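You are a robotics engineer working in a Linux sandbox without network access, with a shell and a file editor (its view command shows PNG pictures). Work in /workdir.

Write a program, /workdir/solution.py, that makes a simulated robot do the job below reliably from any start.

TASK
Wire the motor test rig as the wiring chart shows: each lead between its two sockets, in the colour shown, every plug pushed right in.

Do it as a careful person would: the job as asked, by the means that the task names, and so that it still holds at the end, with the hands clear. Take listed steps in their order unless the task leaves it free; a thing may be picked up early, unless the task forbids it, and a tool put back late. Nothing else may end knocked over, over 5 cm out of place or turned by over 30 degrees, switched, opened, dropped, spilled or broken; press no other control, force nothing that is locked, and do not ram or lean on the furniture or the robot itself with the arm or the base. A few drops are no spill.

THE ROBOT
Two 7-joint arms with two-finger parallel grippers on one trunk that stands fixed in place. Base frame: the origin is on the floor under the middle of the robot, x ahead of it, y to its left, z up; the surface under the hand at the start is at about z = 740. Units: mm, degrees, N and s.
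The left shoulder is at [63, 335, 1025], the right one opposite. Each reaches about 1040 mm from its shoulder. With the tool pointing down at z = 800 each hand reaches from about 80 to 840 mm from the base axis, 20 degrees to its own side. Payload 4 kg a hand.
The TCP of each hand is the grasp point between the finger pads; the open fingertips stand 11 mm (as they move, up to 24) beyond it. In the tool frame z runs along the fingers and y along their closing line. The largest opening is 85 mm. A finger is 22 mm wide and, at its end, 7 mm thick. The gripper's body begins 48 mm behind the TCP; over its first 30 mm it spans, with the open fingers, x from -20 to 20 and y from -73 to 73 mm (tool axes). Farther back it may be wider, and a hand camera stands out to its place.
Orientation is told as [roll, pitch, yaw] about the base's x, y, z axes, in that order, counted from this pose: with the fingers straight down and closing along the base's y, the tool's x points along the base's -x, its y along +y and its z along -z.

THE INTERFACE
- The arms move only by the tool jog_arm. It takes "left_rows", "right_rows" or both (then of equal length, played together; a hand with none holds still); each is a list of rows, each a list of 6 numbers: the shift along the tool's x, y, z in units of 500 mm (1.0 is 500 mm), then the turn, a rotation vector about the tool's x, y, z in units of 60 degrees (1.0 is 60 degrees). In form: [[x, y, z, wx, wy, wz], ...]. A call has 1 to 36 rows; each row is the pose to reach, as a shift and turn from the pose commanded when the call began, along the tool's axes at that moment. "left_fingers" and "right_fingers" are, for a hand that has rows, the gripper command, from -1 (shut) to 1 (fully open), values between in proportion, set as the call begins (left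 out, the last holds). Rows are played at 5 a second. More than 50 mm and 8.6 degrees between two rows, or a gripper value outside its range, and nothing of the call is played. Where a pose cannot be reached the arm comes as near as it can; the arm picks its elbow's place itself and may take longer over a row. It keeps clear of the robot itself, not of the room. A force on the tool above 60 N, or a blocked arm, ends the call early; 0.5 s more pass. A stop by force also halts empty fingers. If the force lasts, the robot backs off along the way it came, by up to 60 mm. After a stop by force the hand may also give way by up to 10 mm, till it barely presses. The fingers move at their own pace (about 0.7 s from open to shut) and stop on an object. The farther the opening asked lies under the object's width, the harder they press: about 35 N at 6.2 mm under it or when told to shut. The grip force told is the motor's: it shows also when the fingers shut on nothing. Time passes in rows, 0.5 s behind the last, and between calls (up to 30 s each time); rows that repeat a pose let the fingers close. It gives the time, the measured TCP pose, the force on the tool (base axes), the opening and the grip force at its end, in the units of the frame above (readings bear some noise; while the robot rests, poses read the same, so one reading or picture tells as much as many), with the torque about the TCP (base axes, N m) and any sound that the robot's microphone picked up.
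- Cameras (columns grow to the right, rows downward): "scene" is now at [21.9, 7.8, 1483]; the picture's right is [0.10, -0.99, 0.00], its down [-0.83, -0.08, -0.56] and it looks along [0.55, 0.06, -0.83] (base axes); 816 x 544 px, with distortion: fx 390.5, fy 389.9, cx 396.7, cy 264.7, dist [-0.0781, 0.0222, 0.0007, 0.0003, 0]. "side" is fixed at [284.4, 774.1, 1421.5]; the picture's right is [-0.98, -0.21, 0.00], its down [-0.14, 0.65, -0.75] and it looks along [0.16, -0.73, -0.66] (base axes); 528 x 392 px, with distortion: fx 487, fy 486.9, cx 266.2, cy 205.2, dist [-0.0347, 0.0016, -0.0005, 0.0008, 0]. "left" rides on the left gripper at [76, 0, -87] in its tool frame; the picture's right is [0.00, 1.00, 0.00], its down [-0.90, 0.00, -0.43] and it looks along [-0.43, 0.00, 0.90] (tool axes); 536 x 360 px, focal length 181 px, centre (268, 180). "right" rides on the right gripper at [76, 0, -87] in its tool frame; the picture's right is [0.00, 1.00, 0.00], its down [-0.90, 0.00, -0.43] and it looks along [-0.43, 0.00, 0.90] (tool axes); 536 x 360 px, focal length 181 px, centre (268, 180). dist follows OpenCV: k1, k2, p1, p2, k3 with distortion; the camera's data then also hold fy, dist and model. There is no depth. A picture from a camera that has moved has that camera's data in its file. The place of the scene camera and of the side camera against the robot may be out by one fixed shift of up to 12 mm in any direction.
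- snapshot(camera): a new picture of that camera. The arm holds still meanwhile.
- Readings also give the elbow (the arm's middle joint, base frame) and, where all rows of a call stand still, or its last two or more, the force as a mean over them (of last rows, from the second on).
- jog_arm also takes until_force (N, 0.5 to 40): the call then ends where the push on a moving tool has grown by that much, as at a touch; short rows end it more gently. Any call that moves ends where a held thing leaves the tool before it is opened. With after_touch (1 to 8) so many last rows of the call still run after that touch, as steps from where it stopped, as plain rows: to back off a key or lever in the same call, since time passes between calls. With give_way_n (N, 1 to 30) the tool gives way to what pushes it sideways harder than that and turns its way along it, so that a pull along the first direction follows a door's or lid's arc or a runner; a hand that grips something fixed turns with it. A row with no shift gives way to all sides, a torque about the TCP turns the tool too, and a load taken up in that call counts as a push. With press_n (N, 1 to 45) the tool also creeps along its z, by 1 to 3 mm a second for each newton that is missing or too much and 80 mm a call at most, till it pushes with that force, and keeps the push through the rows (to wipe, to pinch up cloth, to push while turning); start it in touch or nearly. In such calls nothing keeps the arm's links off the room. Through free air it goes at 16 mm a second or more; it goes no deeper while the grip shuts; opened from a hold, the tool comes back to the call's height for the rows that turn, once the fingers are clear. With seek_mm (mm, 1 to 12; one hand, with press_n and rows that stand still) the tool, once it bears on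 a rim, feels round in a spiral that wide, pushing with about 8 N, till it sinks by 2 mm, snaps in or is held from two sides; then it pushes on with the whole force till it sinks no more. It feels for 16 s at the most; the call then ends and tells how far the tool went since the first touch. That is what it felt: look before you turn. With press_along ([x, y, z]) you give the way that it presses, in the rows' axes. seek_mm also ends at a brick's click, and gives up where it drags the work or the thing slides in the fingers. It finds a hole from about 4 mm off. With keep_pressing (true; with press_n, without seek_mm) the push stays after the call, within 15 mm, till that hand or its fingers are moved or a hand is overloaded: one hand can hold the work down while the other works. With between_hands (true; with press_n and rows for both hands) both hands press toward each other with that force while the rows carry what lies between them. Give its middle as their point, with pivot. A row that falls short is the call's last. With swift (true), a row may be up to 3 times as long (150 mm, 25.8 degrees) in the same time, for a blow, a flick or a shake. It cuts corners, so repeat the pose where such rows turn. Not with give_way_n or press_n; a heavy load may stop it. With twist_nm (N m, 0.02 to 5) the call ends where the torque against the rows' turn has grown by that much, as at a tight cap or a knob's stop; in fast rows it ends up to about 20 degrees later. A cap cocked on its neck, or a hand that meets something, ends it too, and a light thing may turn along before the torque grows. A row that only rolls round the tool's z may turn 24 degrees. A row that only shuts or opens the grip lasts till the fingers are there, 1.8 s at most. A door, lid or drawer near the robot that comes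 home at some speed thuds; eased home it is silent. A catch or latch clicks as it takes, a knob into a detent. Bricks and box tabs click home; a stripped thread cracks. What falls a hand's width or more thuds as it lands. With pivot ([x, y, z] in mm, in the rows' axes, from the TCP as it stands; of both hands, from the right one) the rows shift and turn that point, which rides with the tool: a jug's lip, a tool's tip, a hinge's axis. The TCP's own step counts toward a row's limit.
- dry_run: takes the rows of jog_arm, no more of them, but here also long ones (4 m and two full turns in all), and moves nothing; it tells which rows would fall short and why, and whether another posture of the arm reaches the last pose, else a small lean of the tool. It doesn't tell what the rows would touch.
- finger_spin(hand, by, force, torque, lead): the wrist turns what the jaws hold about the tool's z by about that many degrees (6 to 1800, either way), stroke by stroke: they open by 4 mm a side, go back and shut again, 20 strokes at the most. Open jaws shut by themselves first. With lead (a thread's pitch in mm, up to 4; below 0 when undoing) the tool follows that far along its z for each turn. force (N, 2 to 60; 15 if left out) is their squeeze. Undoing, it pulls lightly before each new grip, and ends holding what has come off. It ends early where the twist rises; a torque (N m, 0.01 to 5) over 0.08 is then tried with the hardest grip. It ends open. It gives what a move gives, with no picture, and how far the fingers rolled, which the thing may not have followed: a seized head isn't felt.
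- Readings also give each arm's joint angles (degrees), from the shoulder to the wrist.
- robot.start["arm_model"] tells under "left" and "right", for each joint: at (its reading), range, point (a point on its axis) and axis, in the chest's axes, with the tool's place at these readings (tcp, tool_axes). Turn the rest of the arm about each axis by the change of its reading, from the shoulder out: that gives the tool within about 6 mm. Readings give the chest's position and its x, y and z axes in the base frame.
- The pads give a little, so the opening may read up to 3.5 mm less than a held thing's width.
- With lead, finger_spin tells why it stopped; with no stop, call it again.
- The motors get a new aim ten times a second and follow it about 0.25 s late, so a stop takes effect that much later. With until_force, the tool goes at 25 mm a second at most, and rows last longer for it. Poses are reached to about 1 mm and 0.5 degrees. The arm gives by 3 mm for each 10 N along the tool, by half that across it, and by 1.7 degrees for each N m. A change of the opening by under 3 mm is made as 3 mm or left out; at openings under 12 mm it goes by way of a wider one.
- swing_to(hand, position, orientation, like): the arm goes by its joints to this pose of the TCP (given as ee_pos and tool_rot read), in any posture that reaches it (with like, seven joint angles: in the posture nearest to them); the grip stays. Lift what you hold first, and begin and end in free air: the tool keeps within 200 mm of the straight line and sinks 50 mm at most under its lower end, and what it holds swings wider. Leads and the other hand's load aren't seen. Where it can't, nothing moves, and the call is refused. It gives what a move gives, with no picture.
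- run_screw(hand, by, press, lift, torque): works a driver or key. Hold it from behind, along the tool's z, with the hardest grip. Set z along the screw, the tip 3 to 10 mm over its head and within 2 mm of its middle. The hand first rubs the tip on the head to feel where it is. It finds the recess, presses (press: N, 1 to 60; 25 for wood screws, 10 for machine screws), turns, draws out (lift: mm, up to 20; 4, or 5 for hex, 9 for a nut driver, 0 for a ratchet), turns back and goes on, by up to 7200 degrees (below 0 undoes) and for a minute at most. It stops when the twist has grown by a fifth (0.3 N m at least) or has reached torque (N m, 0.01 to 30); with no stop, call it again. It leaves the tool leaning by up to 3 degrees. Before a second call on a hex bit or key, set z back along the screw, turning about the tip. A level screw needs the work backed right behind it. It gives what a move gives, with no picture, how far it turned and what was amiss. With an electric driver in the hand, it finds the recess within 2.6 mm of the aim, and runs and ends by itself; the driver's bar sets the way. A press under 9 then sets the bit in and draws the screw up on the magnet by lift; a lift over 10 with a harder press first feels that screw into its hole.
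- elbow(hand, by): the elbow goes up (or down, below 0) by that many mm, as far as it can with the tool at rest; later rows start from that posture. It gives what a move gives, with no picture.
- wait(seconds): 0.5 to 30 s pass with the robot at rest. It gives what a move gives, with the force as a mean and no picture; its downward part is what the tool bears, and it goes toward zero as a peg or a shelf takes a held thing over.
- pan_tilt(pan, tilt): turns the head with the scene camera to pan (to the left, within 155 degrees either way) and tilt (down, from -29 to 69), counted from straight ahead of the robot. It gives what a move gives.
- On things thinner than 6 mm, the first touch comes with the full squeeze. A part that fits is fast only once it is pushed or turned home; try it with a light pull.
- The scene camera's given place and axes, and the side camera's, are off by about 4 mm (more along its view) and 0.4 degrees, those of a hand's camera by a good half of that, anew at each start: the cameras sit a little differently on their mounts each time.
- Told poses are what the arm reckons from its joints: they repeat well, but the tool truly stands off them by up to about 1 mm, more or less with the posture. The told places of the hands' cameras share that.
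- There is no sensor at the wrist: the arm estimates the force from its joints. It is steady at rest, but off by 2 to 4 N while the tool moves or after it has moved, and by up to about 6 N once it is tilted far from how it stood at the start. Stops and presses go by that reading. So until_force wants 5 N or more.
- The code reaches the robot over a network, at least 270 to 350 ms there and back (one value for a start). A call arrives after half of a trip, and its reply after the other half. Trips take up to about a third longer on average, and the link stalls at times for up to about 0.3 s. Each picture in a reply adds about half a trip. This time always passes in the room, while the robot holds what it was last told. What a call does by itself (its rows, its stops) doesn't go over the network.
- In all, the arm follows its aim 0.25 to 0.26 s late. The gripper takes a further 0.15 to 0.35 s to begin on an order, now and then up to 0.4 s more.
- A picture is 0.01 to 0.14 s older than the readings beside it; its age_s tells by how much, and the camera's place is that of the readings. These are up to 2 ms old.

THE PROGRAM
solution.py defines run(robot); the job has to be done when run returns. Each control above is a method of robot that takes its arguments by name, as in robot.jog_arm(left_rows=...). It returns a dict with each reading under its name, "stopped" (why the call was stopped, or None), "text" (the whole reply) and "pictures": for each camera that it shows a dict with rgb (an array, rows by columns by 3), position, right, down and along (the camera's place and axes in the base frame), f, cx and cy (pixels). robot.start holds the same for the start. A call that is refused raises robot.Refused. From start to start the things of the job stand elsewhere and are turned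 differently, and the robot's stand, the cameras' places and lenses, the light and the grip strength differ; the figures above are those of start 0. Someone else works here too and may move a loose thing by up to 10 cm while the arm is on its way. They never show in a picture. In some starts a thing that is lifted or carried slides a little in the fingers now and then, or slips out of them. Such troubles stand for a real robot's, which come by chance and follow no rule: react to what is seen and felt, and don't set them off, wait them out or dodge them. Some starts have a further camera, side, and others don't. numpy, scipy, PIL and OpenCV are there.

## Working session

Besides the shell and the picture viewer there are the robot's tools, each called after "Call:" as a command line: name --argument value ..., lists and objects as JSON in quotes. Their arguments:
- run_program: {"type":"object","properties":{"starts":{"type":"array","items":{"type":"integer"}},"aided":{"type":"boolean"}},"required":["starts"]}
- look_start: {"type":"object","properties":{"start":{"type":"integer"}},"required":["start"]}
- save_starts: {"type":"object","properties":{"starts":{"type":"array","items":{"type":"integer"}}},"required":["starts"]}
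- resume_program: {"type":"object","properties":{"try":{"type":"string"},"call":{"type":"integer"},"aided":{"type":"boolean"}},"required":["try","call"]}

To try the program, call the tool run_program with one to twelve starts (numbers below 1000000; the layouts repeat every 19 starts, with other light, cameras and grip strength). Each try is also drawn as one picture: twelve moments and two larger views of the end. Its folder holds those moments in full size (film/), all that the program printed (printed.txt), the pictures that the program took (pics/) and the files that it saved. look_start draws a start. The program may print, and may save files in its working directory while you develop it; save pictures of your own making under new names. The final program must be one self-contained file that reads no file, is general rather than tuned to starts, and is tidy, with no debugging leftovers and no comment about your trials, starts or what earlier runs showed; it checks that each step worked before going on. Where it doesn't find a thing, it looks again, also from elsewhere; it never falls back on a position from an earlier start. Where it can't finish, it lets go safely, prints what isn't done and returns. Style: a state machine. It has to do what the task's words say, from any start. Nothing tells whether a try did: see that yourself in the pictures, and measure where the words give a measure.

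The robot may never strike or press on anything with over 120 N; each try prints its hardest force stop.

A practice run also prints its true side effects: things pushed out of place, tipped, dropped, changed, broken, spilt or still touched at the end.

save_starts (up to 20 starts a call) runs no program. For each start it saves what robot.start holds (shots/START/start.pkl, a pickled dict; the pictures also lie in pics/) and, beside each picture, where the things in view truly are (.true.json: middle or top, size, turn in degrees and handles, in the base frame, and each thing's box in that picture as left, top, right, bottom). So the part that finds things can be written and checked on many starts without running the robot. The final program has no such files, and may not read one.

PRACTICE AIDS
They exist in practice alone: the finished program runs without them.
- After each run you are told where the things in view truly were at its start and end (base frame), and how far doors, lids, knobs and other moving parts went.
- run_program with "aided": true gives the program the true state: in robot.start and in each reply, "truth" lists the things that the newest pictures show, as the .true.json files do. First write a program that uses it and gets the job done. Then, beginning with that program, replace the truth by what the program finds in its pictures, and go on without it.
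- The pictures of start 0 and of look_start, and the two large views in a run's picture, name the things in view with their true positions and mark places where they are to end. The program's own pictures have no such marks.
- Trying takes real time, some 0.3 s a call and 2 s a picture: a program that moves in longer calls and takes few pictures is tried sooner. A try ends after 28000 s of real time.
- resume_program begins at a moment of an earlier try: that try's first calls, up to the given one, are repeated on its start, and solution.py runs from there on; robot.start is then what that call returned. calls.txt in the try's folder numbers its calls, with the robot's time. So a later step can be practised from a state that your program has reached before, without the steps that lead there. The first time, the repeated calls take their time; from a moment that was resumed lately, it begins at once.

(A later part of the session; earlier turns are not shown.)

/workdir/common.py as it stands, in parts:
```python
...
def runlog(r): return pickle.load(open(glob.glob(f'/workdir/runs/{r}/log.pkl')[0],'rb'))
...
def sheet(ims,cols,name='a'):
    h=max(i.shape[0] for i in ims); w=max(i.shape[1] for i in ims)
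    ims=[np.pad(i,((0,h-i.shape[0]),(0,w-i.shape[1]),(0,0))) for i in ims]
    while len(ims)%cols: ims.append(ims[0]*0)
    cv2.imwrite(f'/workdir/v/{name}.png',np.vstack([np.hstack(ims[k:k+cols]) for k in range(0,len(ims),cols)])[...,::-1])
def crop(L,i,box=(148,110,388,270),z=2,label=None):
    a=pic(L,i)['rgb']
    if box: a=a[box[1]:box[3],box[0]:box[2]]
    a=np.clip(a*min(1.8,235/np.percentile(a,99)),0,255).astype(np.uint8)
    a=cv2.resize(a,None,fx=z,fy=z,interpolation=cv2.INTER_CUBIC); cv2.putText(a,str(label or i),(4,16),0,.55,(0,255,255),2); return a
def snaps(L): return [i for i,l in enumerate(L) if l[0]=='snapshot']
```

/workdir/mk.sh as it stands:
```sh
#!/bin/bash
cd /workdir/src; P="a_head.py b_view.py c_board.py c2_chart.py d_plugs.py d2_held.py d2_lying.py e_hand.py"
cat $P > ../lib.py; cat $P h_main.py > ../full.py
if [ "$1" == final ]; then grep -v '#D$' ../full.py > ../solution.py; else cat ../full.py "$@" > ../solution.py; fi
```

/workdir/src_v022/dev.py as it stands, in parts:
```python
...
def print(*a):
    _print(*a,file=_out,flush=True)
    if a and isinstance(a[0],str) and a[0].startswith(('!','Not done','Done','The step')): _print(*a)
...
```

Call:
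resume_program --try "023_start23" --call 409 --aided true

```text
start 23: the program ran to its end; ended at 1107 s after 57 calls; force stops 0; side effects: none; picture: runs/027_start23/film.png
truly, at the start (base frame, mm): yellow lead middle [496.0, 283.0, 748.0]; yellow plug middle [476.0, 180.0, 766.0], turned 90.0 degrees; yellow plug middle [516.0, 180.0, 766.0], turned 90.0 degrees; blue lead middle [576.0, 283.0, 748.0]; blue plug middle [556.0, 180.0, 766.0], turned 90.0 degrees; blue plug middle [596.0, 180.0, 766.0], turned 90.0 degrees; black lead middle [656.0, 283.0, 748.0]; black plug middle [636.0, 180.0, 766.0], turned 90.0 degrees; black plug middle [676.0, 180.0, 766.0], turned 90.0 degrees; red lead middle [736.0, 283.0, 748.0]; red plug middle [716.0, 180.0, 766.0], turned 90.0 degrees; red plug middle [756.0, 180.0, 766.0], turned 90.0 degrees; yellow lead middle [496.0, -272.0, 748.0]; yellow plug middle [476.0, -170.0, 766.0], turned -90.0 degrees; yellow plug middle [516.0, -170.0, 766.0], turned -90.0 degrees; blue lead middle [576.0, -273.0, 748.0]
truly, at the end (base frame, mm): yellow lead middle [527.0, 177.0, 775.0]; yellow plug middle [549.0, 115.0, 783.0], turned 144.0 degrees; yellow plug middle [601.0, 114.0, 783.0], turned 143.0 degrees; blue lead middle [567.0, 114.0, 811.0]; blue plug middle [600.0, 70.0, 783.0], turned -2.0 degrees; blue plug middle [548.0, 71.0, 783.0], turned 117.0 degrees; black lead middle [657.0, 283.0, 748.0]; black plug middle [635.0, 180.0, 767.0], turned 89.0 degrees; black plug middle [676.0, 180.0, 766.0], turned 90.0 degrees; red lead middle [736.0, 283.0, 748.0]; red plug middle [716.0, 180.0, 766.0], turned 90.0 degrees; red plug middle [756.0, 180.0, 766.0], turned 90.0 degrees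; yellow lead middle [496.0, -272.0, 748.0]; yellow plug middle [476.0, -170.0, 766.0], turned -90.0 degrees; yellow plug middle [516.0, -170.0, 766.0], turned -90.0 degrees; blue lead middle [576.0, -273.0, 748.0]
! A- slanted
! stood A- 16
! top A- True 0.5
Not done: no plug is home in BATTERY -, BATTERY +, IN, OUT, SIG, GND, V+, PWM, B+, B-, MOTOR 2 +, MOTOR 2 -
```

```bash
cd /workdir; grep -n "^plug\|=====\|RESULT\|^slanted\|^grip" runs/027_start23/log.txt | cut -c1-150; python - <<'E'
from common import *
L=runlog('027_start23'); S=snaps(L); print(S)
sheet([crop(L,i,(118,40,418,265),1.0) for i in S[4:12]],4)
E
```

```text
1:===== choose None
2:===== search A-
11:===== pick_loose A-
12:grip A- slanted 10 yaw 122 pitch -37 opening 26 crowd 0 plug [545. 273. 752.] 122 22
24:===== stand A-
28:slanted (array([ 0.04,  0.82, -0.11]), -74.6) [ 0.2  -0.36 -0.  ]
38:===== choose A-
41:===== find A-
46:plug [591.95 183.3  758.26] [-3.34  2.7   0.  ] 0.61 cord None
47:===== pick A-
51:===== carry A-
53:===== aim A-
61:===== insert A-
69:RESULT A- False 10.8 miss [ 0.07 -0.37  0.  ] bias [0. 0. 0.]
72:===== seat A-
79:===== choose A-
80:===== inspect None
91:===== choose None
92:===== finish None
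[2, 4, 6, 8, 17, 26, 28, 33, 35, 47, 49, 51, 53, 57]
```

View /workdir/v/a.png

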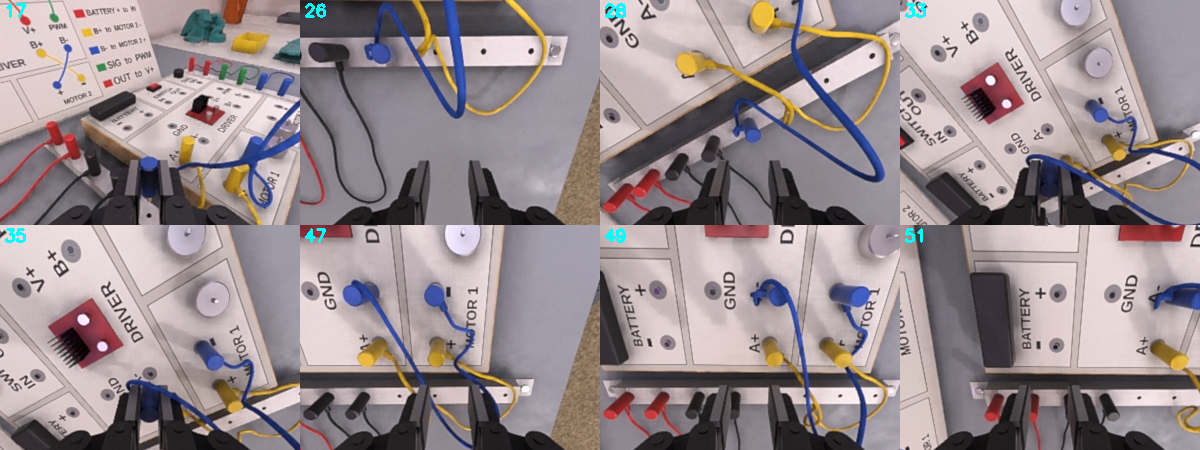

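```bash
cd /workdir && ./mk.sh dev.py; python -c "print([(s,s%19) for s in (23,42,229,224,228,230,231,233,235,236,238,244)])"
```

```text
[(23, 4), (42, 4), (229, 1), (224, 15), (228, 0), (230, 2), (231, 3), (233, 5), (235, 7), (236, 8), (238, 10), (244, 16)]
```

Call:
run_program --starts '[23,42,229,224,228,230,231,233,235,236,238,244]' --aided true

```text
start 23: the program ran to its end; ended at 577 s after 292 calls; force stops 0; side effects: none; picture: runs/028_start23/film.png
truly, at the start (base frame, mm): yellow lead middle [496.0, 283.0, 748.0]; yellow plug middle [476.0, 180.0, 766.0], turned 90.0 degrees; yellow plug middle [516.0, 180.0, 766.0], turned 90.0 degrees; blue lead middle [576.0, 283.0, 748.0]; blue plug middle [556.0, 180.0, 766.0], turned 90.0 degrees; blue plug middle [596.0, 180.0, 766.0], turned 90.0 degrees; black lead middle [656.0, 283.0, 748.0]; black plug middle [636.0, 180.0, 766.0], turned 90.0 degrees; black plug middle [676.0, 180.0, 766.0], turned 90.0 degrees; red lead middle [736.0, 283.0, 748.0]; red plug middle [716.0, 180.0, 766.0], turned 90.0 degrees; red plug middle [756.0, 180.0, 766.0], turned 90.0 degrees; yellow lead middle [496.0, -272.0, 748.0]; yellow plug middle [476.0, -170.0, 766.0], turned -90.0 degrees; yellow plug middle [516.0, -170.0, 766.0], turned -90.0 degrees; blue lead middle [576.0, -273.0, 748.0]
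truly, at the end (base frame, mm): yellow lead middle [505.0, 160.0, 763.0]; yellow plug middle [563.0, 111.0, 783.0], turned 172.0 degrees; yellow plug middle [615.0, 107.0, 783.0], turned 163.0 degrees; blue lead middle [540.0, 158.0, 778.0]; blue plug middle [560.0, 67.0, 783.0], turned 120.0 degrees; blue plug middle [612.0, 63.0, 783.0], turned 125.0 degrees; black lead middle [614.0, 159.0, 769.0]; black plug middle [660.0, 60.0, 783.0], turned 129.0 degrees; black plug middle [706.0, 101.0, 783.0], turned 141.0 degrees; red lead middle [682.0, 129.0, 784.0]; red plug middle [703.0, 57.0, 783.0], turned 115.0 degrees; red plug middle [700.0, 7.0, 783.0], turned 113.0 degrees; yellow lead middle [511.0, -138.0, 768.0]; yellow plug middle [550.0, -89.0, 783.0], turned -162.0 degrees; yellow plug middle [604.0, -48.0, 783.0], turned -138.0 degrees; blue lead middle [512.0, -150.0, 769.0]
! no hole MOTOR 1 + -10.3
Done: every lead is wired.

start 42: the program ran to its end; ended at 583 s after 287 calls; force stops 0; side effects: none; picture: runs/028_start42/film.png
truly, at the start (base frame, mm): yellow lead middle [496.0, 283.0, 748.0]; yellow plug middle [476.0, 180.0, 766.0], turned 90.0 degrees; yellow plug middle [516.0, 180.0, 766.0], turned 90.0 degrees; blue lead middle [576.0, 282.0, 748.0]; blue plug middle [556.0, 180.0, 766.0], turned 90.0 degrees; blue plug middle [596.0, 180.0, 766.0], turned 90.0 degrees; black lead middle [656.0, 283.0, 748.0]; black plug middle [636.0, 180.0, 766.0], turned 90.0 degrees; black plug middle [676.0, 180.0, 766.0], turned 90.0 degrees; red lead middle [736.0, 283.0, 748.0]; red plug middle [716.0, 180.0, 766.0], turned 90.0 degrees; red plug middle [756.0, 180.0, 766.0], turned 90.0 degrees; yellow lead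 middle [496.0, -273.0, 748.0]; yellow plug middle [476.0, -170.0, 766.0], turned -90.0 degrees; yellow plug middle [516.0, -170.0, 766.0], turned -90.0 degrees; blue lead middle [576.0, -273.0, 748.0]
truly, at the end (base frame, mm): yellow lead middle [507.0, 163.0, 762.0]; yellow plug middle [563.0, 110.0, 783.0], turned 168.0 degrees; yellow plug middle [615.0, 107.0, 783.0], turned 160.0 degrees; blue lead middle [537.0, 157.0, 779.0]; blue plug middle [560.0, 66.0, 783.0], turned 122.0 degrees; blue plug middle [612.0, 63.0, 783.0], turned 126.0 degrees; black lead middle [615.0, 160.0, 769.0]; black plug middle [660.0, 60.0, 783.0], turned 129.0 degrees; black plug middle [706.0, 101.0, 783.0], turned 138.0 degrees; red lead middle [684.0, 129.0, 783.0]; red plug middle [703.0, 57.0, 783.0], turned 115.0 degrees; red plug middle [700.0, 7.0, 783.0], turned 111.0 degrees; yellow lead middle [510.0, -138.0, 769.0]; yellow plug middle [550.0, -89.0, 782.0], turned -162.0 degrees; yellow plug middle [604.0, -49.0, 783.0], turned -137.0 degrees; blue lead middle [509.0, -148.0, 769.0]
Done: every lead is wired.

start 229: the program ran to its end; ended at 844 s after 430 calls; force stops 0; side effects: none; picture: runs/028_start229/film.png
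truly, at the start (base frame, mm): yellow lead middle [546.0, 183.0, 748.0]; yellow plug middle [526.0, 80.0, 766.0], turned 90.0 degrees; yellow plug middle [566.0, 80.0, 766.0], turned 90.0 degrees; blue lead middle [626.0, 183.0, 748.0]; blue plug middle [606.0, 80.0, 766.0], turned 90.0 degrees; blue plug middle [646.0, 80.0, 766.0], turned 90.0 degrees; black lead middle [706.0, 183.0, 748.0]; black plug middle [686.0, 80.0, 766.0], turned 90.0 degrees; black plug middle [726.0, 80.0, 766.0], turned 90.0 degrees; red lead middle [786.0, 183.0, 748.0]; red plug middle [766.0, 80.0, 766.0], turned 90.0 degrees; red plug middle [806.0, 80.0, 766.0], turned 90.0 degrees; yellow lead middle [546.0, -372.0, 748.0]; yellow plug middle [526.0, -270.0, 766.0], turned -90.0 degrees; yellow plug middle [566.0, -270.0, 766.0], turned -90.0 degrees; blue lead middle [626.0, -373.0, 748.0]
truly, at the end (base frame, mm): yellow lead middle [531.0, 67.0, 762.0]; yellow plug middle [584.0, 7.0, 783.0], turned 158.0 degrees; yellow plug middle [636.0, 7.0, 783.0], turned 160.0 degrees; blue lead middle [573.0, 61.0, 781.0]; blue plug middle [584.0, -37.0, 783.0], turned 115.0 degrees; blue plug middle [636.0, -37.0, 783.0], turned 113.0 degrees; black lead middle [638.0, 64.0, 769.0]; black plug middle [684.0, -37.0, 783.0], turned 120.0 degrees; black plug middle [728.0, 7.0, 783.0], turned 126.0 degrees; red lead middle [706.0, 33.0, 784.0]; red plug middle [728.0, -37.0, 783.0], turned 115.0 degrees; red plug middle [728.0, -87.0, 783.0], turned 129.0 degrees; yellow lead middle [551.0, -246.0, 768.0]; yellow plug middle [584.0, -193.0, 783.0], turned -157.0 degrees; yellow plug middle [636.0, -149.0, 783.0], turned -134.0 degrees; blue lead middle [551.0, -256.0, 769.0]
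! V+ endwise
! V+ slanted
! stood V+ 8
! bad grip V+ 0.0
! bad grip V+ 0.0
! haul V+ None
! stood OUT 15
! V+ slanted
! stood V+ 16
Done: every lead is wired.

start 224: the program ran to its end; ended at 737 s after 362 calls; force stops 1, the hardest at 60 N; side effects: none; picture: runs/028_start224/film.png
truly, at the start (base frame, mm): yellow lead middle [446.0, 233.0, 748.0]; yellow plug middle [426.0, 130.0, 766.0], turned 90.0 degrees; yellow plug middle [466.0, 130.0, 766.0], turned 90.0 degrees; blue lead middle [526.0, 233.0, 748.0]; blue plug middle [506.0, 130.0, 766.0], turned 90.0 degrees; blue plug middle [546.0, 130.0, 766.0], turned 90.0 degrees; black lead middle [606.0, 233.0, 748.0]; black plug middle [586.0, 130.0, 766.0], turned 90.0 degrees; black plug middle [626.0, 130.0, 766.0], turned 90.0 degrees; red lead middle [642.0, 193.0, 755.0]; red plug middle [660.0, 106.0, 746.0], turned -120.0 degrees; red plug middle [706.0, 130.0, 766.0], turned 90.0 degrees; yellow lead middle [446.0, -322.0, 748.0]; yellow plug middle [426.0, -220.0, 766.0], turned -90.0 degrees; yellow plug middle [466.0, -220.0, 766.0], turned -90.0 degrees; blue lead middle [526.0, -323.0, 748.0]
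truly, at the end (base frame, mm): yellow lead middle [432.0, 117.0, 761.0]; yellow plug middle [469.0, 41.0, 783.0], turned 145.0 degrees; yellow plug middle [521.0, 41.0, 783.0], turned 152.0 degrees; blue lead middle [453.0, 93.0, 779.0]; blue plug middle [469.0, -3.0, 783.0], turned 116.0 degrees; blue plug middle [521.0, -3.0, 783.0], turned 115.0 degrees; black lead middle [532.0, 105.0, 770.0]; black plug middle [569.0, -2.0, 783.0], turned 117.0 degrees; black plug middle [613.0, 42.0, 783.0], turned 115.0 degrees; red lead middle [651.0, 44.0, 783.0]; red plug middle [613.0, -2.0, 783.0], turned 122.0 degrees; red plug middle [614.0, -52.0, 783.0], turned 114.0 degrees; yellow lead middle [441.0, -215.0, 766.0]; yellow plug middle [470.0, -159.0, 783.0], turned -156.0 degrees; yellow plug middle [522.0, -115.0, 783.0], turned -130.0 degrees; blue lead middle [439.0, -222.0, 765.0]
solution.py:382: RuntimeWarning: invalid value encountered in divide
  card = card / cv2.blur(cv2.morphologyEx(cv2.blur(card, (3, 3)), cv2.MORPH_CLOSE, np.ones((25, 25))), (15, 15))
! haul BATTERY + None
! stood IN 15
! BATTERY + slanted
! stood BATTERY + 16
! top BATTERY + True 0.5
! top IN True 0.6
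Done: every lead is wired.

start 228: the program ran to its end; ended at 548 s after 287 calls; force stops 0; side effects: none; picture: runs/028_start228/film.png
truly, at the start (base frame, mm): yellow lead middle [396.0, 383.0, 748.0]; yellow plug middle [376.0, 280.0, 766.0], turned 90.0 degrees; yellow plug middle [416.0, 280.0, 766.0], turned 90.0 degrees; blue lead middle [476.0, 382.0, 748.0]; blue plug middle [456.0, 280.0, 766.0], turned 90.0 degrees; blue plug middle [496.0, 280.0, 766.0], turned 90.0 degrees; black lead middle [556.0, 383.0, 748.0]; black plug middle [536.0, 280.0, 766.0], turned 90.0 degrees; black plug middle [576.0, 280.0, 766.0], turned 90.0 degrees; red lead middle [636.0, 383.0, 748.0]; red plug middle [616.0, 280.0, 766.0], turned 90.0 degrees; red plug middle [656.0, 280.0, 766.0], turned 90.0 degrees; yellow lead middle [396.0, -173.0, 748.0]; yellow plug middle [376.0, -70.0, 766.0], turned -90.0 degrees; yellow plug middle [416.0, -70.0, 766.0], turned -90.0 degrees; blue lead middle [476.0, -173.0, 748.0]
truly, at the end (base frame, mm): yellow lead middle [426.0, 278.0, 769.0]; yellow plug middle [476.0, 216.0, 783.0], turned 164.0 degrees; yellow plug middle [528.0, 213.0, 783.0], turned 163.0 degrees; blue lead middle [439.0, 254.0, 771.0]; blue plug middle [473.0, 172.0, 783.0], turned 129.0 degrees; blue plug middle [525.0, 169.0, 783.0], turned 125.0 degrees; black lead middle [527.0, 264.0, 769.0]; black plug middle [573.0, 166.0, 783.0], turned 130.0 degrees; black plug middle [619.0, 207.0, 783.0], turned 149.0 degrees; red lead middle [589.0, 234.0, 783.0]; red plug middle [617.0, 163.0, 782.0], turned 121.0 degrees; red plug middle [613.0, 113.0, 783.0], turned 111.0 degrees; yellow lead middle [418.0, -29.0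, 769.0]; yellow plug middle [463.0, 17.0, 783.0], turned -165.0 degrees; yellow plug middle [518.0, 57.0, 783.0], turned -137.0 degrees; blue lead middle [416.0, -36.0, 768.0]
Done: every lead is wired.

start 230: the program ran to its end; ended at 558 s after 285 calls; force stops 0; side effects: none; picture: runs/028_start230/film.png
truly, at the start (base frame, mm): yellow lead middle [496.0, 183.0, 748.0]; yellow plug middle [476.0, 80.0, 766.0], turned 90.0 degrees; yellow plug middle [516.0, 80.0, 766.0], turned 90.0 degrees; blue lead middle [576.0, 182.0, 748.0]; blue plug middle [556.0, 80.0, 766.0], turned 90.0 degrees; blue plug middle [596.0, 80.0, 766.0], turned 90.0 degrees; black lead middle [656.0, 183.0, 748.0]; black plug middle [636.0, 80.0, 766.0], turned 90.0 degrees; black plug middle [676.0, 80.0, 766.0], turned 90.0 degrees; red lead middle [736.0, 183.0, 748.0]; red plug middle [716.0, 80.0, 766.0], turned 90.0 degrees; red plug middle [756.0, 80.0, 766.0], turned 90.0 degrees; yellow lead middle [496.0, -373.0, 748.0]; yellow plug middle [476.0, -270.0, 766.0], turned -90.0 degrees; yellow plug middle [516.0, -270.0, 766.0], turned -90.0 degrees; blue lead middle [576.0, -373.0, 748.0]
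truly, at the end (base frame, mm): yellow lead middle [476.0, 68.0, 762.0]; yellow plug middle [520.0, -2.0, 783.0], turned 148.0 degrees; yellow plug middle [572.0, -3.0, 783.0], turned 150.0 degrees; blue lead middle [508.0, 51.0, 783.0]; blue plug middle [519.0, -46.0, 783.0], turned 113.0 degrees; blue plug middle [571.0, -47.0, 783.0], turned 115.0 degrees; black lead middle [581.0, 57.0, 770.0]; black plug middle [619.0, -49.0, 783.0], turned 113.0 degrees; black plug middle [664.0, -6.0, 782.0], turned 117.0 degrees; red lead middle [650.0, 21.0, 783.0]; red plug middle [663.0, -50.0, 783.0], turned 113.0 degrees; red plug middle [662.0, -100.0, 783.0], turned 124.0 degrees; yellow lead middle [488.0, -261.0, 768.0]; yellow plug middle [515.0, -202.0, 783.0], turned -150.0 degrees; yellow plug middle [568.0, -159.0, 783.0], turned -132.0 degrees; blue lead middle [481.0, -265.0, 768.0]
Done: every lead is wired.

start 231: the program ran to its end; ended at 533 s after 287 calls; force stops 0; side effects: none; picture: runs/028_start231/film.png
truly, at the start (base frame, mm): yellow lead middle [446.0, 333.0, 748.0]; yellow plug middle [426.0, 230.0, 766.0], turned 90.0 degrees; yellow plug middle [466.0, 230.0, 766.0], turned 90.0 degrees; blue lead middle [526.0, 333.0, 748.0]; blue plug middle [506.0, 230.0, 766.0], turned 90.0 degrees; blue plug middle [546.0, 230.0, 766.0], turned 90.0 degrees; black lead middle [606.0, 333.0, 748.0]; black plug middle [586.0, 230.0, 766.0], turned 90.0 degrees; black plug middle [626.0, 230.0, 766.0], turned 90.0 degrees; red lead middle [686.0, 333.0, 748.0]; red plug middle [666.0, 230.0, 766.0], turned 90.0 degrees; red plug middle [706.0, 230.0, 766.0], turned 90.0 degrees; yellow lead middle [446.0, -222.0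, 748.0]; yellow plug middle [426.0, -120.0, 766.0], turned -90.0 degrees; yellow plug middle [466.0, -120.0, 766.0], turned -90.0 degrees; blue lead middle [526.0, -223.0, 748.0]
truly, at the end (base frame, mm): yellow lead middle [455.0, 208.0, 771.0]; yellow plug middle [508.0, 148.0, 783.0], turned 166.0 degrees; yellow plug middle [560.0, 151.0, 783.0], turned 169.0 degrees; blue lead middle [469.0, 185.0, 773.0]; blue plug middle [510.0, 104.0, 783.0], turned 123.0 degrees; blue plug middle [562.0, 107.0, 783.0], turned 127.0 degrees; black lead middle [555.0, 204.0, 770.0]; black plug middle [610.0, 109.0, 783.0], turned 132.0 degrees; black plug middle [652.0, 156.0, 782.0], turned 140.0 degrees; red lead middle [630.0, 182.0, 782.0]; red plug middle [654.0, 112.0, 782.0], turned 119.0 degrees; red plug middle [657.0, 62.0, 783.0], turned 117.0 degrees; yellow lead middle [475.0, -96.0, 770.0]; yellow plug middle [519.0, -52.0, 783.0], turned -163.0 degrees; yellow plug middle [568.0, -5.0, 782.0], turned -131.0 degrees; blue lead middle [468.0, -100.0, 766.0]
Done: every lead is wired.

start 233: the program ran to its end; ended at 618 s after 310 calls; force stops 0; side effects: none; picture: runs/028_start233/film.png
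truly, at the start (base frame, mm): yellow lead middle [396.0, 383.0, 748.0]; yellow plug middle [376.0, 280.0, 766.0], turned 90.0 degrees; yellow plug middle [416.0, 280.0, 766.0], turned 90.0 degrees; blue lead middle [476.0, 383.0, 748.0]; blue plug middle [456.0, 280.0, 766.0], turned 90.0 degrees; blue plug middle [496.0, 280.0, 766.0], turned 90.0 degrees; black lead middle [556.0, 383.0, 748.0]; black plug middle [536.0, 280.0, 766.0], turned 90.0 degrees; black plug middle [576.0, 280.0, 766.0], turned 90.0 degrees; red lead middle [636.0, 383.0, 748.0]; red plug middle [616.0, 280.0, 766.0], turned 90.0 degrees; red plug middle [656.0, 280.0, 766.0], turned 90.0 degrees; yellow lead middle [396.0, -172.0, 748.0]; yellow plug middle [376.0, -70.0, 766.0], turned -90.0 degrees; yellow plug middle [416.0, -70.0, 766.0], turned -90.0 degrees; blue lead middle [476.0, -173.0, 748.0]
truly, at the end (base frame, mm): yellow lead middle [373.0, 286.0, 759.0]; yellow plug middle [397.0, 197.0, 783.0], turned 131.0 degrees; yellow plug middle [449.0, 202.0, 783.0], turned 139.0 degrees; blue lead middle [385.0, 252.0, 773.0]; blue plug middle [402.0, 153.0, 783.0], turned 118.0 degrees; blue plug middle [453.0, 159.0, 783.0], turned 119.0 degrees; black lead middle [458.0, 270.0, 767.0]; black plug middle [501.0, 164.0, 783.0], turned 121.0 degrees; black plug middle [540.0, 212.0, 783.0], turned 121.0 degrees; red lead middle [531.0, 240.0, 782.0]; red plug middle [545.0, 168.0, 782.0], turned 122.0 degrees; red plug middle [550.0, 119.0, 783.0], turned 121.0 degrees; yellow lead middle [393.0, -59.0, 767.0]; yellow plug middle [418.0, -2.0, 783.0], turned -152.0 degrees; yellow plug middle [465.0, 47.0, 783.0], turned -124.0 degrees; blue lead middle [394.0, -69.0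, 767.0]
! top MOTOR 1 - True 0.2
! no hole B- 5.5
! no hole B- -3.8
! no hole B- 2.1
Done: every lead is wired.

start 235: the program ran to its end; ended at 542 s after 286 calls; force stops 0; side effects: none; picture: runs/028_start235/film.png
truly, at the start (base frame, mm): yellow lead middle [496.0, 333.0, 748.0]; yellow plug middle [476.0, 230.0, 766.0], turned 90.0 degrees; yellow plug middle [516.0, 230.0, 766.0], turned 90.0 degrees; blue lead middle [576.0, 333.0, 748.0]; blue plug middle [556.0, 230.0, 766.0], turned 90.0 degrees; blue plug middle [596.0, 230.0, 766.0], turned 90.0 degrees; black lead middle [656.0, 333.0, 748.0]; black plug middle [636.0, 230.0, 766.0], turned 90.0 degrees; black plug middle [676.0, 230.0, 766.0], turned 90.0 degrees; red lead middle [736.0, 333.0, 748.0]; red plug middle [716.0, 230.0, 766.0], turned 90.0 degrees; red plug middle [756.0, 230.0, 766.0], turned 90.0 degrees; yellow lead middle [496.0, -222.0, 748.0]; yellow plug middle [476.0, -120.0, 766.0], turned -90.0 degrees; yellow plug middle [516.0, -120.0, 766.0], turned -90.0 degrees; blue lead middle [576.0, -223.0, 748.0]
truly, at the end (base frame, mm): yellow lead middle [506.0, 236.0, 767.0]; yellow plug middle [548.0, 169.0, 783.0], turned 162.0 degrees; yellow plug middle [600.0, 164.0, 783.0], turned 159.0 degrees; blue lead middle [517.0, 211.0, 770.0]; blue plug middle [544.0, 125.0, 783.0], turned 114.0 degrees; blue plug middle [596.0, 120.0, 783.0], turned 117.0 degrees; black lead middle [604.0, 219.0, 769.0]; black plug middle [643.0, 115.0, 783.0], turned 123.0 degrees; black plug middle [691.0, 155.0, 782.0], turned 128.0 degrees; red lead middle [674.0, 185.0, 783.0]; red plug middle [687.0, 111.0, 783.0], turned 110.0 degrees; red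 plug middle [682.0, 61.0, 783.0], turned 109.0 degrees; yellow lead middle [496.0, -87.0, 771.0]; yellow plug middle [529.0, -30.0, 783.0], turned -150.0 degrees; yellow plug middle [585.0, 9.0, 783.0], turned -139.0 degrees; blue lead middle [491.0, -91.0, 770.0]
Done: every lead is wired.

start 236: the program ran to its end; ended at 556 s after 287 calls; force stops 0; side effects: none; picture: runs/028_start236/film.png
truly, at the start (base frame, mm): yellow lead middle [396.0, 383.0, 748.0]; yellow plug middle [376.0, 280.0, 766.0], turned 90.0 degrees; yellow plug middle [416.0, 280.0, 766.0], turned 90.0 degrees; blue lead middle [476.0, 383.0, 748.0]; blue plug middle [456.0, 280.0, 766.0], turned 90.0 degrees; blue plug middle [496.0, 280.0, 766.0], turned 90.0 degrees; black lead middle [556.0, 383.0, 748.0]; black plug middle [536.0, 280.0, 766.0], turned 90.0 degrees; black plug middle [576.0, 280.0, 766.0], turned 90.0 degrees; red lead middle [636.0, 383.0, 748.0]; red plug middle [616.0, 280.0, 766.0], turned 90.0 degrees; red plug middle [656.0, 280.0, 766.0], turned 90.0 degrees; yellow lead middle [396.0, -172.0, 748.0]; yellow plug middle [376.0, -70.0, 766.0], turned -90.0 degrees; yellow plug middle [416.0, -70.0, 766.0], turned -90.0 degrees; blue lead middle [476.0, -173.0, 748.0]
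truly, at the end (base frame, mm): yellow lead middle [394.0, 277.0, 762.0]; yellow plug middle [450.0, 224.0, 783.0], turned 166.0 degrees; yellow plug middle [502.0, 223.0, 783.0], turned 166.0 degrees; blue lead middle [433.0, 275.0, 779.0]; blue plug middle [449.0, 180.0, 783.0], turned 116.0 degrees; blue plug middle [501.0, 179.0, 783.0], turned 118.0 degrees; black lead middle [500.0, 276.0, 769.0]; black plug middle [549.0, 178.0, 783.0], turned 126.0 degrees; black plug middle [594.0, 222.0, 783.0], turned 138.0 degrees; red lead middle [577.0, 251.0, 782.0]; red plug middle [593.0, 178.0, 783.0], turned 114.0 degrees; red plug middle [592.0, 128.0, 783.0], turned 110.0 degrees; yellow lead middle [410.0, -28.0, 770.0]; yellow plug middle [447.0, 24.0, 783.0], turned -158.0 degrees; yellow plug middle [499.0, 67.0, 783.0], turned -134.0 degrees; blue lead middle [406.0, -34.0, 768.0]
Done: every lead is wired.

start 238: the program ran to its end; ended at 536 s after 286 calls; force stops 0; side effects: none; picture: runs/028_start238/film.png
truly, at the start (base frame, mm): yellow lead middle [496.0, 283.0, 748.0]; yellow plug middle [476.0, 180.0, 766.0], turned 90.0 degrees; yellow plug middle [516.0, 180.0, 766.0], turned 90.0 degrees; blue lead middle [576.0, 283.0, 748.0]; blue plug middle [556.0, 180.0, 766.0], turned 90.0 degrees; blue plug middle [596.0, 180.0, 766.0], turned 90.0 degrees; black lead middle [656.0, 283.0, 748.0]; black plug middle [636.0, 180.0, 766.0], turned 90.0 degrees; black plug middle [676.0, 180.0, 766.0], turned 90.0 degrees; red lead middle [736.0, 283.0, 748.0]; red plug middle [716.0, 180.0, 766.0], turned 90.0 degrees; red plug middle [756.0, 180.0, 766.0], turned 90.0 degrees; yellow lead middle [496.0, -272.0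, 748.0]; yellow plug middle [476.0, -170.0, 766.0], turned -90.0 degrees; yellow plug middle [516.0, -170.0, 766.0], turned -90.0 degrees; blue lead middle [576.0, -273.0, 748.0]
truly, at the end (base frame, mm): yellow lead middle [534.0, 155.0, 780.0]; yellow plug middle [578.0, 103.0, 783.0], turned 166.0 degrees; yellow plug middle [630.0, 100.0, 783.0], turned 165.0 degrees; blue lead middle [545.0, 143.0, 789.0]; blue plug middle [575.0, 59.0, 783.0], turned 129.0 degrees; blue plug middle [627.0, 56.0, 783.0], turned 129.0 degrees; black lead middle [628.0, 150.0, 770.0]; black plug middle [675.0, 53.0, 783.0], turned 129.0 degrees; black plug middle [722.0, 95.0, 783.0], turned 148.0 degrees; red lead middle [687.0, 120.0, 783.0]; red plug middle [719.0, 51.0, 783.0], turned 122.0 degrees; red plug middle [716.0, 1.0, 783.0], turned 116.0 degrees; yellow lead middle [520.0, -138.0, 768.0]; yellow plug middle [566.0, -97.0, 783.0], turned -170.0 degrees; yellow plug middle [621.0, -56.0, 783.0], turned -138.0 degrees; blue lead middle [515.0, -145.0, 767.0]
Done: every lead is wired.

start 244: the program ran to its end; ended at 540 s after 285 calls; force stops 0; side effects: none; picture: runs/028_start244/film.png
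truly, at the start (base frame, mm): yellow lead middle [396.0, 333.0, 748.0]; yellow plug middle [376.0, 230.0, 766.0], turned 90.0 degrees; yellow plug middle [416.0, 230.0, 766.0], turned 90.0 degrees; blue lead middle [476.0, 332.0, 748.0]; blue plug middle [456.0, 230.0, 766.0], turned 90.0 degrees; blue plug middle [496.0, 230.0, 766.0], turned 90.0 degrees; black lead middle [556.0, 333.0, 748.0]; black plug middle [536.0, 230.0, 766.0], turned 90.0 degrees; black plug middle [576.0, 230.0, 766.0], turned 90.0 degrees; red lead middle [636.0, 333.0, 748.0]; red plug middle [616.0, 230.0, 766.0], turned 90.0 degrees; red plug middle [656.0, 230.0, 766.0], turned 90.0 degrees; yellow lead middle [396.0, -223.0, 748.0]; yellow plug middle [376.0, -120.0, 766.0], turned -90.0 degrees; yellow plug middle [416.0, -120.0, 766.0], turned -90.0 degrees; blue lead middle [476.0, -223.0, 748.0]
truly, at the end (base frame, mm): yellow lead middle [410.0, 220.0, 763.0]; yellow plug middle [466.0, 169.0, 783.0], turned 169.0 degrees; yellow plug middle [518.0, 163.0, 783.0], turned 159.0 degrees; blue lead middle [437.0, 213.0, 778.0]; blue plug middle [462.0, 125.0, 783.0], turned 123.0 degrees; blue plug middle [513.0, 119.0, 783.0], turned 124.0 degrees; black lead middle [519.0, 214.0, 769.0]; black plug middle [561.0, 114.0, 783.0], turned 126.0 degrees; black plug middle [610.0, 153.0, 783.0], turned 144.0 degrees; red lead middle [583.0, 182.0, 783.0]; red plug middle [605.0, 109.0, 783.0], turned 115.0 degrees; red plug middle [600.0, 60.0, 783.0], turned 108.0 degrees; yellow lead middle [407.0, -82.0, 770.0]; yellow plug middle [445.0, -30.0, 783.0], turned -157.0 degrees; yellow plug middle [501.0, 8.0, 783.0], turned -139.0 degrees; blue lead middle [403.0, -87.0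, 769.0]
solution.py:382: RuntimeWarning: invalid value encountered in divide
  card = card / cv2.blur(cv2.morphologyEx(cv2.blur(card, (3, 3)), cv2.MORPH_CLOSE, np.ones((25, 25))), (15, 15))
Done: every lead is wired.
```

```bash
cd /workdir && ls && cat mk.sh && wc -l src/*.py && ls runs | tail -30
```

```text
an1.py
an2.py
an3.py
an4.py
base.py
common.py
full.py
held.pkl
held_data.py
lib.py
log.txt
mk.sh
pics
poses.py
pseq.py
pv.py
pz.py
runs
sh.py
shots
sl.py
solution.py
solution_v019.py
solution_v020.py
solution_v022.py
src
src_v014
src_v017
src_v019
src_v020
src_v022
st.py
start0
t1.py
t10.py
t2.py
t3.py
t4.py
t5.py
t6.py
t7.py
t8.py
t9.py
v
verify.py
#!/bin/bash
cd /workdir/src; P="a_head.py b_view.py c_board.py c2_chart.py d_plugs.py d2_held.py d2_lying.py e_hand.py"
cat $P > ../lib.py; cat $P h_main.py > ../full.py
if [ "$1" == final ]; then grep -v '#D$' ../full.py > ../solution.py; else cat ../full.py "$@" > ../solution.py; fi
  101 src/a_head.py
   99 src/b_view.py
   99 src/c2_chart.py
  119 src/c_board.py
   83 src/d2_held.py
   79 src/d2_lying.py
   86 src/d_plugs.py
   29 src/dev.py
   21 src/drop.py
  160 src/e_hand.py
  712 src/h_main.py
    8 src/short.py
    6 src/short2.py
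   55 src/v1_main.py
   92 src/v2_main.py
    8 src/x1.py
   13 src/x2.py
 1770 total
024_start10
024_start118
024_start13
024_start16
024_start213
024_start23
024_start7
024_start8
025_start0
025_start10
025_start13
025_start16
025_start18
025_start4
025_start5
025_start6
026_start23
027_start23
028_start224
028_start228
028_start229
028_start23
028_start230
028_start231
028_start233
028_start235
028_start236
028_start238
028_start244
028_start42
```

```bash
cd /workdir && cat src/c2_chart.py
```

```text
# --------------------------------------------------------------------------------------- the chart

class Chart:
    """The leaning card. Its drawing repeats the board's sockets; x, y lie on the table below its middle."""

    def __init__(self, x, y, z, yaw, lean=CHART_LEAN):
        self.foot, self.yaw, self.lean = np.array([x, y, z], float), float(yaw), float(lean)
        self.slope = np.cos(np.radians(lean)) * UP + np.sin(np.radians(lean)) * heading(yaw)

    def place(self, local):
        local = np.asarray(local, float) * CHART_SCALE
        return self.foot + (local[..., :1] + CHART_RISE) * self.slope + local[..., 1:2] * heading(self.yaw + 90)

    def clearance(self, points):
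        """How far the points lie in front of the card."""
        return (np.asarray(points, float) - self.foot) @ np.cross(self.slope, heading(self.yaw + 90))


def ink_dots(view, chart, local, step):
    """A map of dot-sized marks on the card."""
    paper = view.sample(view.rgb.min(2), chart.place(local)).astype(np.float32) + 5
    size = int(22 / step) | 1
    ink = 1 - paper / cv2.morphologyEx(paper, cv2.MORPH_CLOSE, np.ones((size, size)))
    size = int(7 / step) | 1
    return cv2.morphologyEx(np.clip(ink, 0, 0.65), cv2.MORPH_OPEN, np.ones((size, size))) / 0.65


def search_chart(view, board):
    """Find the chart behind the board. None unless every dot of its drawing shows."""
    step, dots = 2.5, np.array(list(SOCKETS.values()))
    local = level_grid((-200, 260), (-450, 450), 0, step)[..., :2]
    best = (-np.inf,)
    for behind in range(140, 420, 45):
        for yaw in range(-32, 33, 4):
            chart = Chart(board.origin[0] + behind, board.origin[1], board.table, yaw)
            ink = cv2.blur(ink_dots(view, chart, local, step), (3, 3))
            score = sum(ndimage.shift(ink, -np.round(dot / step), order=0) for dot in dots)
            i = np.unravel_index(np.argmax(score), score.shape)
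            if score[i] > best[0]:
                best = (score[i], chart, local[i])
    _, chart, shift = best
    patch = level_grid((-20, 20.1), (-20, 20.1), 0, 1.0)[..., :2]
    middles = []
    for dot in dots + shift:
        weight = ink_dots(view, chart, dot + patch, 1.0) ** 2 * (np.linalg.norm(patch, axis=-1) < 10)
        if weight.sum() < 35:
            return None
        middles.append(dot + (weight[..., None] * patch).sum((0, 1)) / weight.sum())
    pixels = view.project(chart.place(middles))

    def misfit(x):
        error = view.project(Chart(x[0], x[1], board.table, x[2], x[3]).place(dots)) - pixels
        return np.r_[error.ravel(), (x[3] - CHART_LEAN) / 2]

    fit = least_squares(misfit, [*chart.foot[:2], chart.yaw, CHART_LEAN], loss="soft_l1")
    return Chart(*fit.x[:2], board.table, *fit.x[2:]) if np.abs(fit.fun).max() < 2.0 else None


def read_chart(view, chart):
    """The drawn wires as (colour, socket, socket), or None unless all sockets pair up clearly."""
    corner = np.array([-100.0, -140.0])
    card = view.sample(view.rgb, chart.place(corner + level_grid((0, 240), (0, 280), 0, 1.0)[..., :2]))
    card = card / cv2.blur(cv2.morphologyEx(cv2.blur(card, (3, 3)), cv2.MORPH_CLOSE, np.ones((25, 25))), (15, 15))

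    def print_at(local):
        coords = np.moveaxis(local - corner, -1, 0)
        return np.stack([ndimage.map_coordinates(card[..., k], coords, order=1) for k in range(3)], -1)

    core = level_grid((-2, 2.1), (-2, 2.1), 0, 2.0)[..., :2].reshape(-1, 2)
    shade, colour_of = {}, {}
    for name, dot in SOCKETS.items():
        shade[name] = print_at(dot + core).mean(0)
        match = [likeness(shade[name], colour) for colour in COLOURS]
        if max(match) < 0.4:
            return None
        colour_of[name] = COLOURS[int(np.argmax(match))]

    def line_strength(a, b):
        """How well some gently bowed line of their colour joins two dots."""
        start, span = np.array(SOCKETS[a]), np.subtract(SOCKETS[b], SOCKETS[a])
        length, across = np.linalg.norm(span), unit([-span[1], span[0]])
        t = np.linspace(9 / length, 1 - 9 / length, 24)[:, None]
        bows = np.linspace(-0.2, 0.2, 33)[:, None, None] * length * 4 * t * (1 - t) * across
        ink = 1 - print_at(start + t * span + bows)
        tint = 1 - shade[a]
        amount = ink @ tint / (tint @ tint) - np.linalg.norm(np.cross(ink, unit(tint)), axis=-1)
        return np.percentile(amount, 30, axis=1).max()

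    names = list(SOCKETS)
    pairs = [(line_strength(a, b), a, b) for i, a in enumerate(names) for b in names[:i]
             if colour_of[a] == colour_of[b]]
    wires, free = [], set(names)
    for strength, a, b in sorted(pairs, reverse=True):
        if strength > 0.2 and {a, b} <= free:
            wires.append((colour_of[a], a, b))
            free -= {a, b}
    return None if free else wires
```

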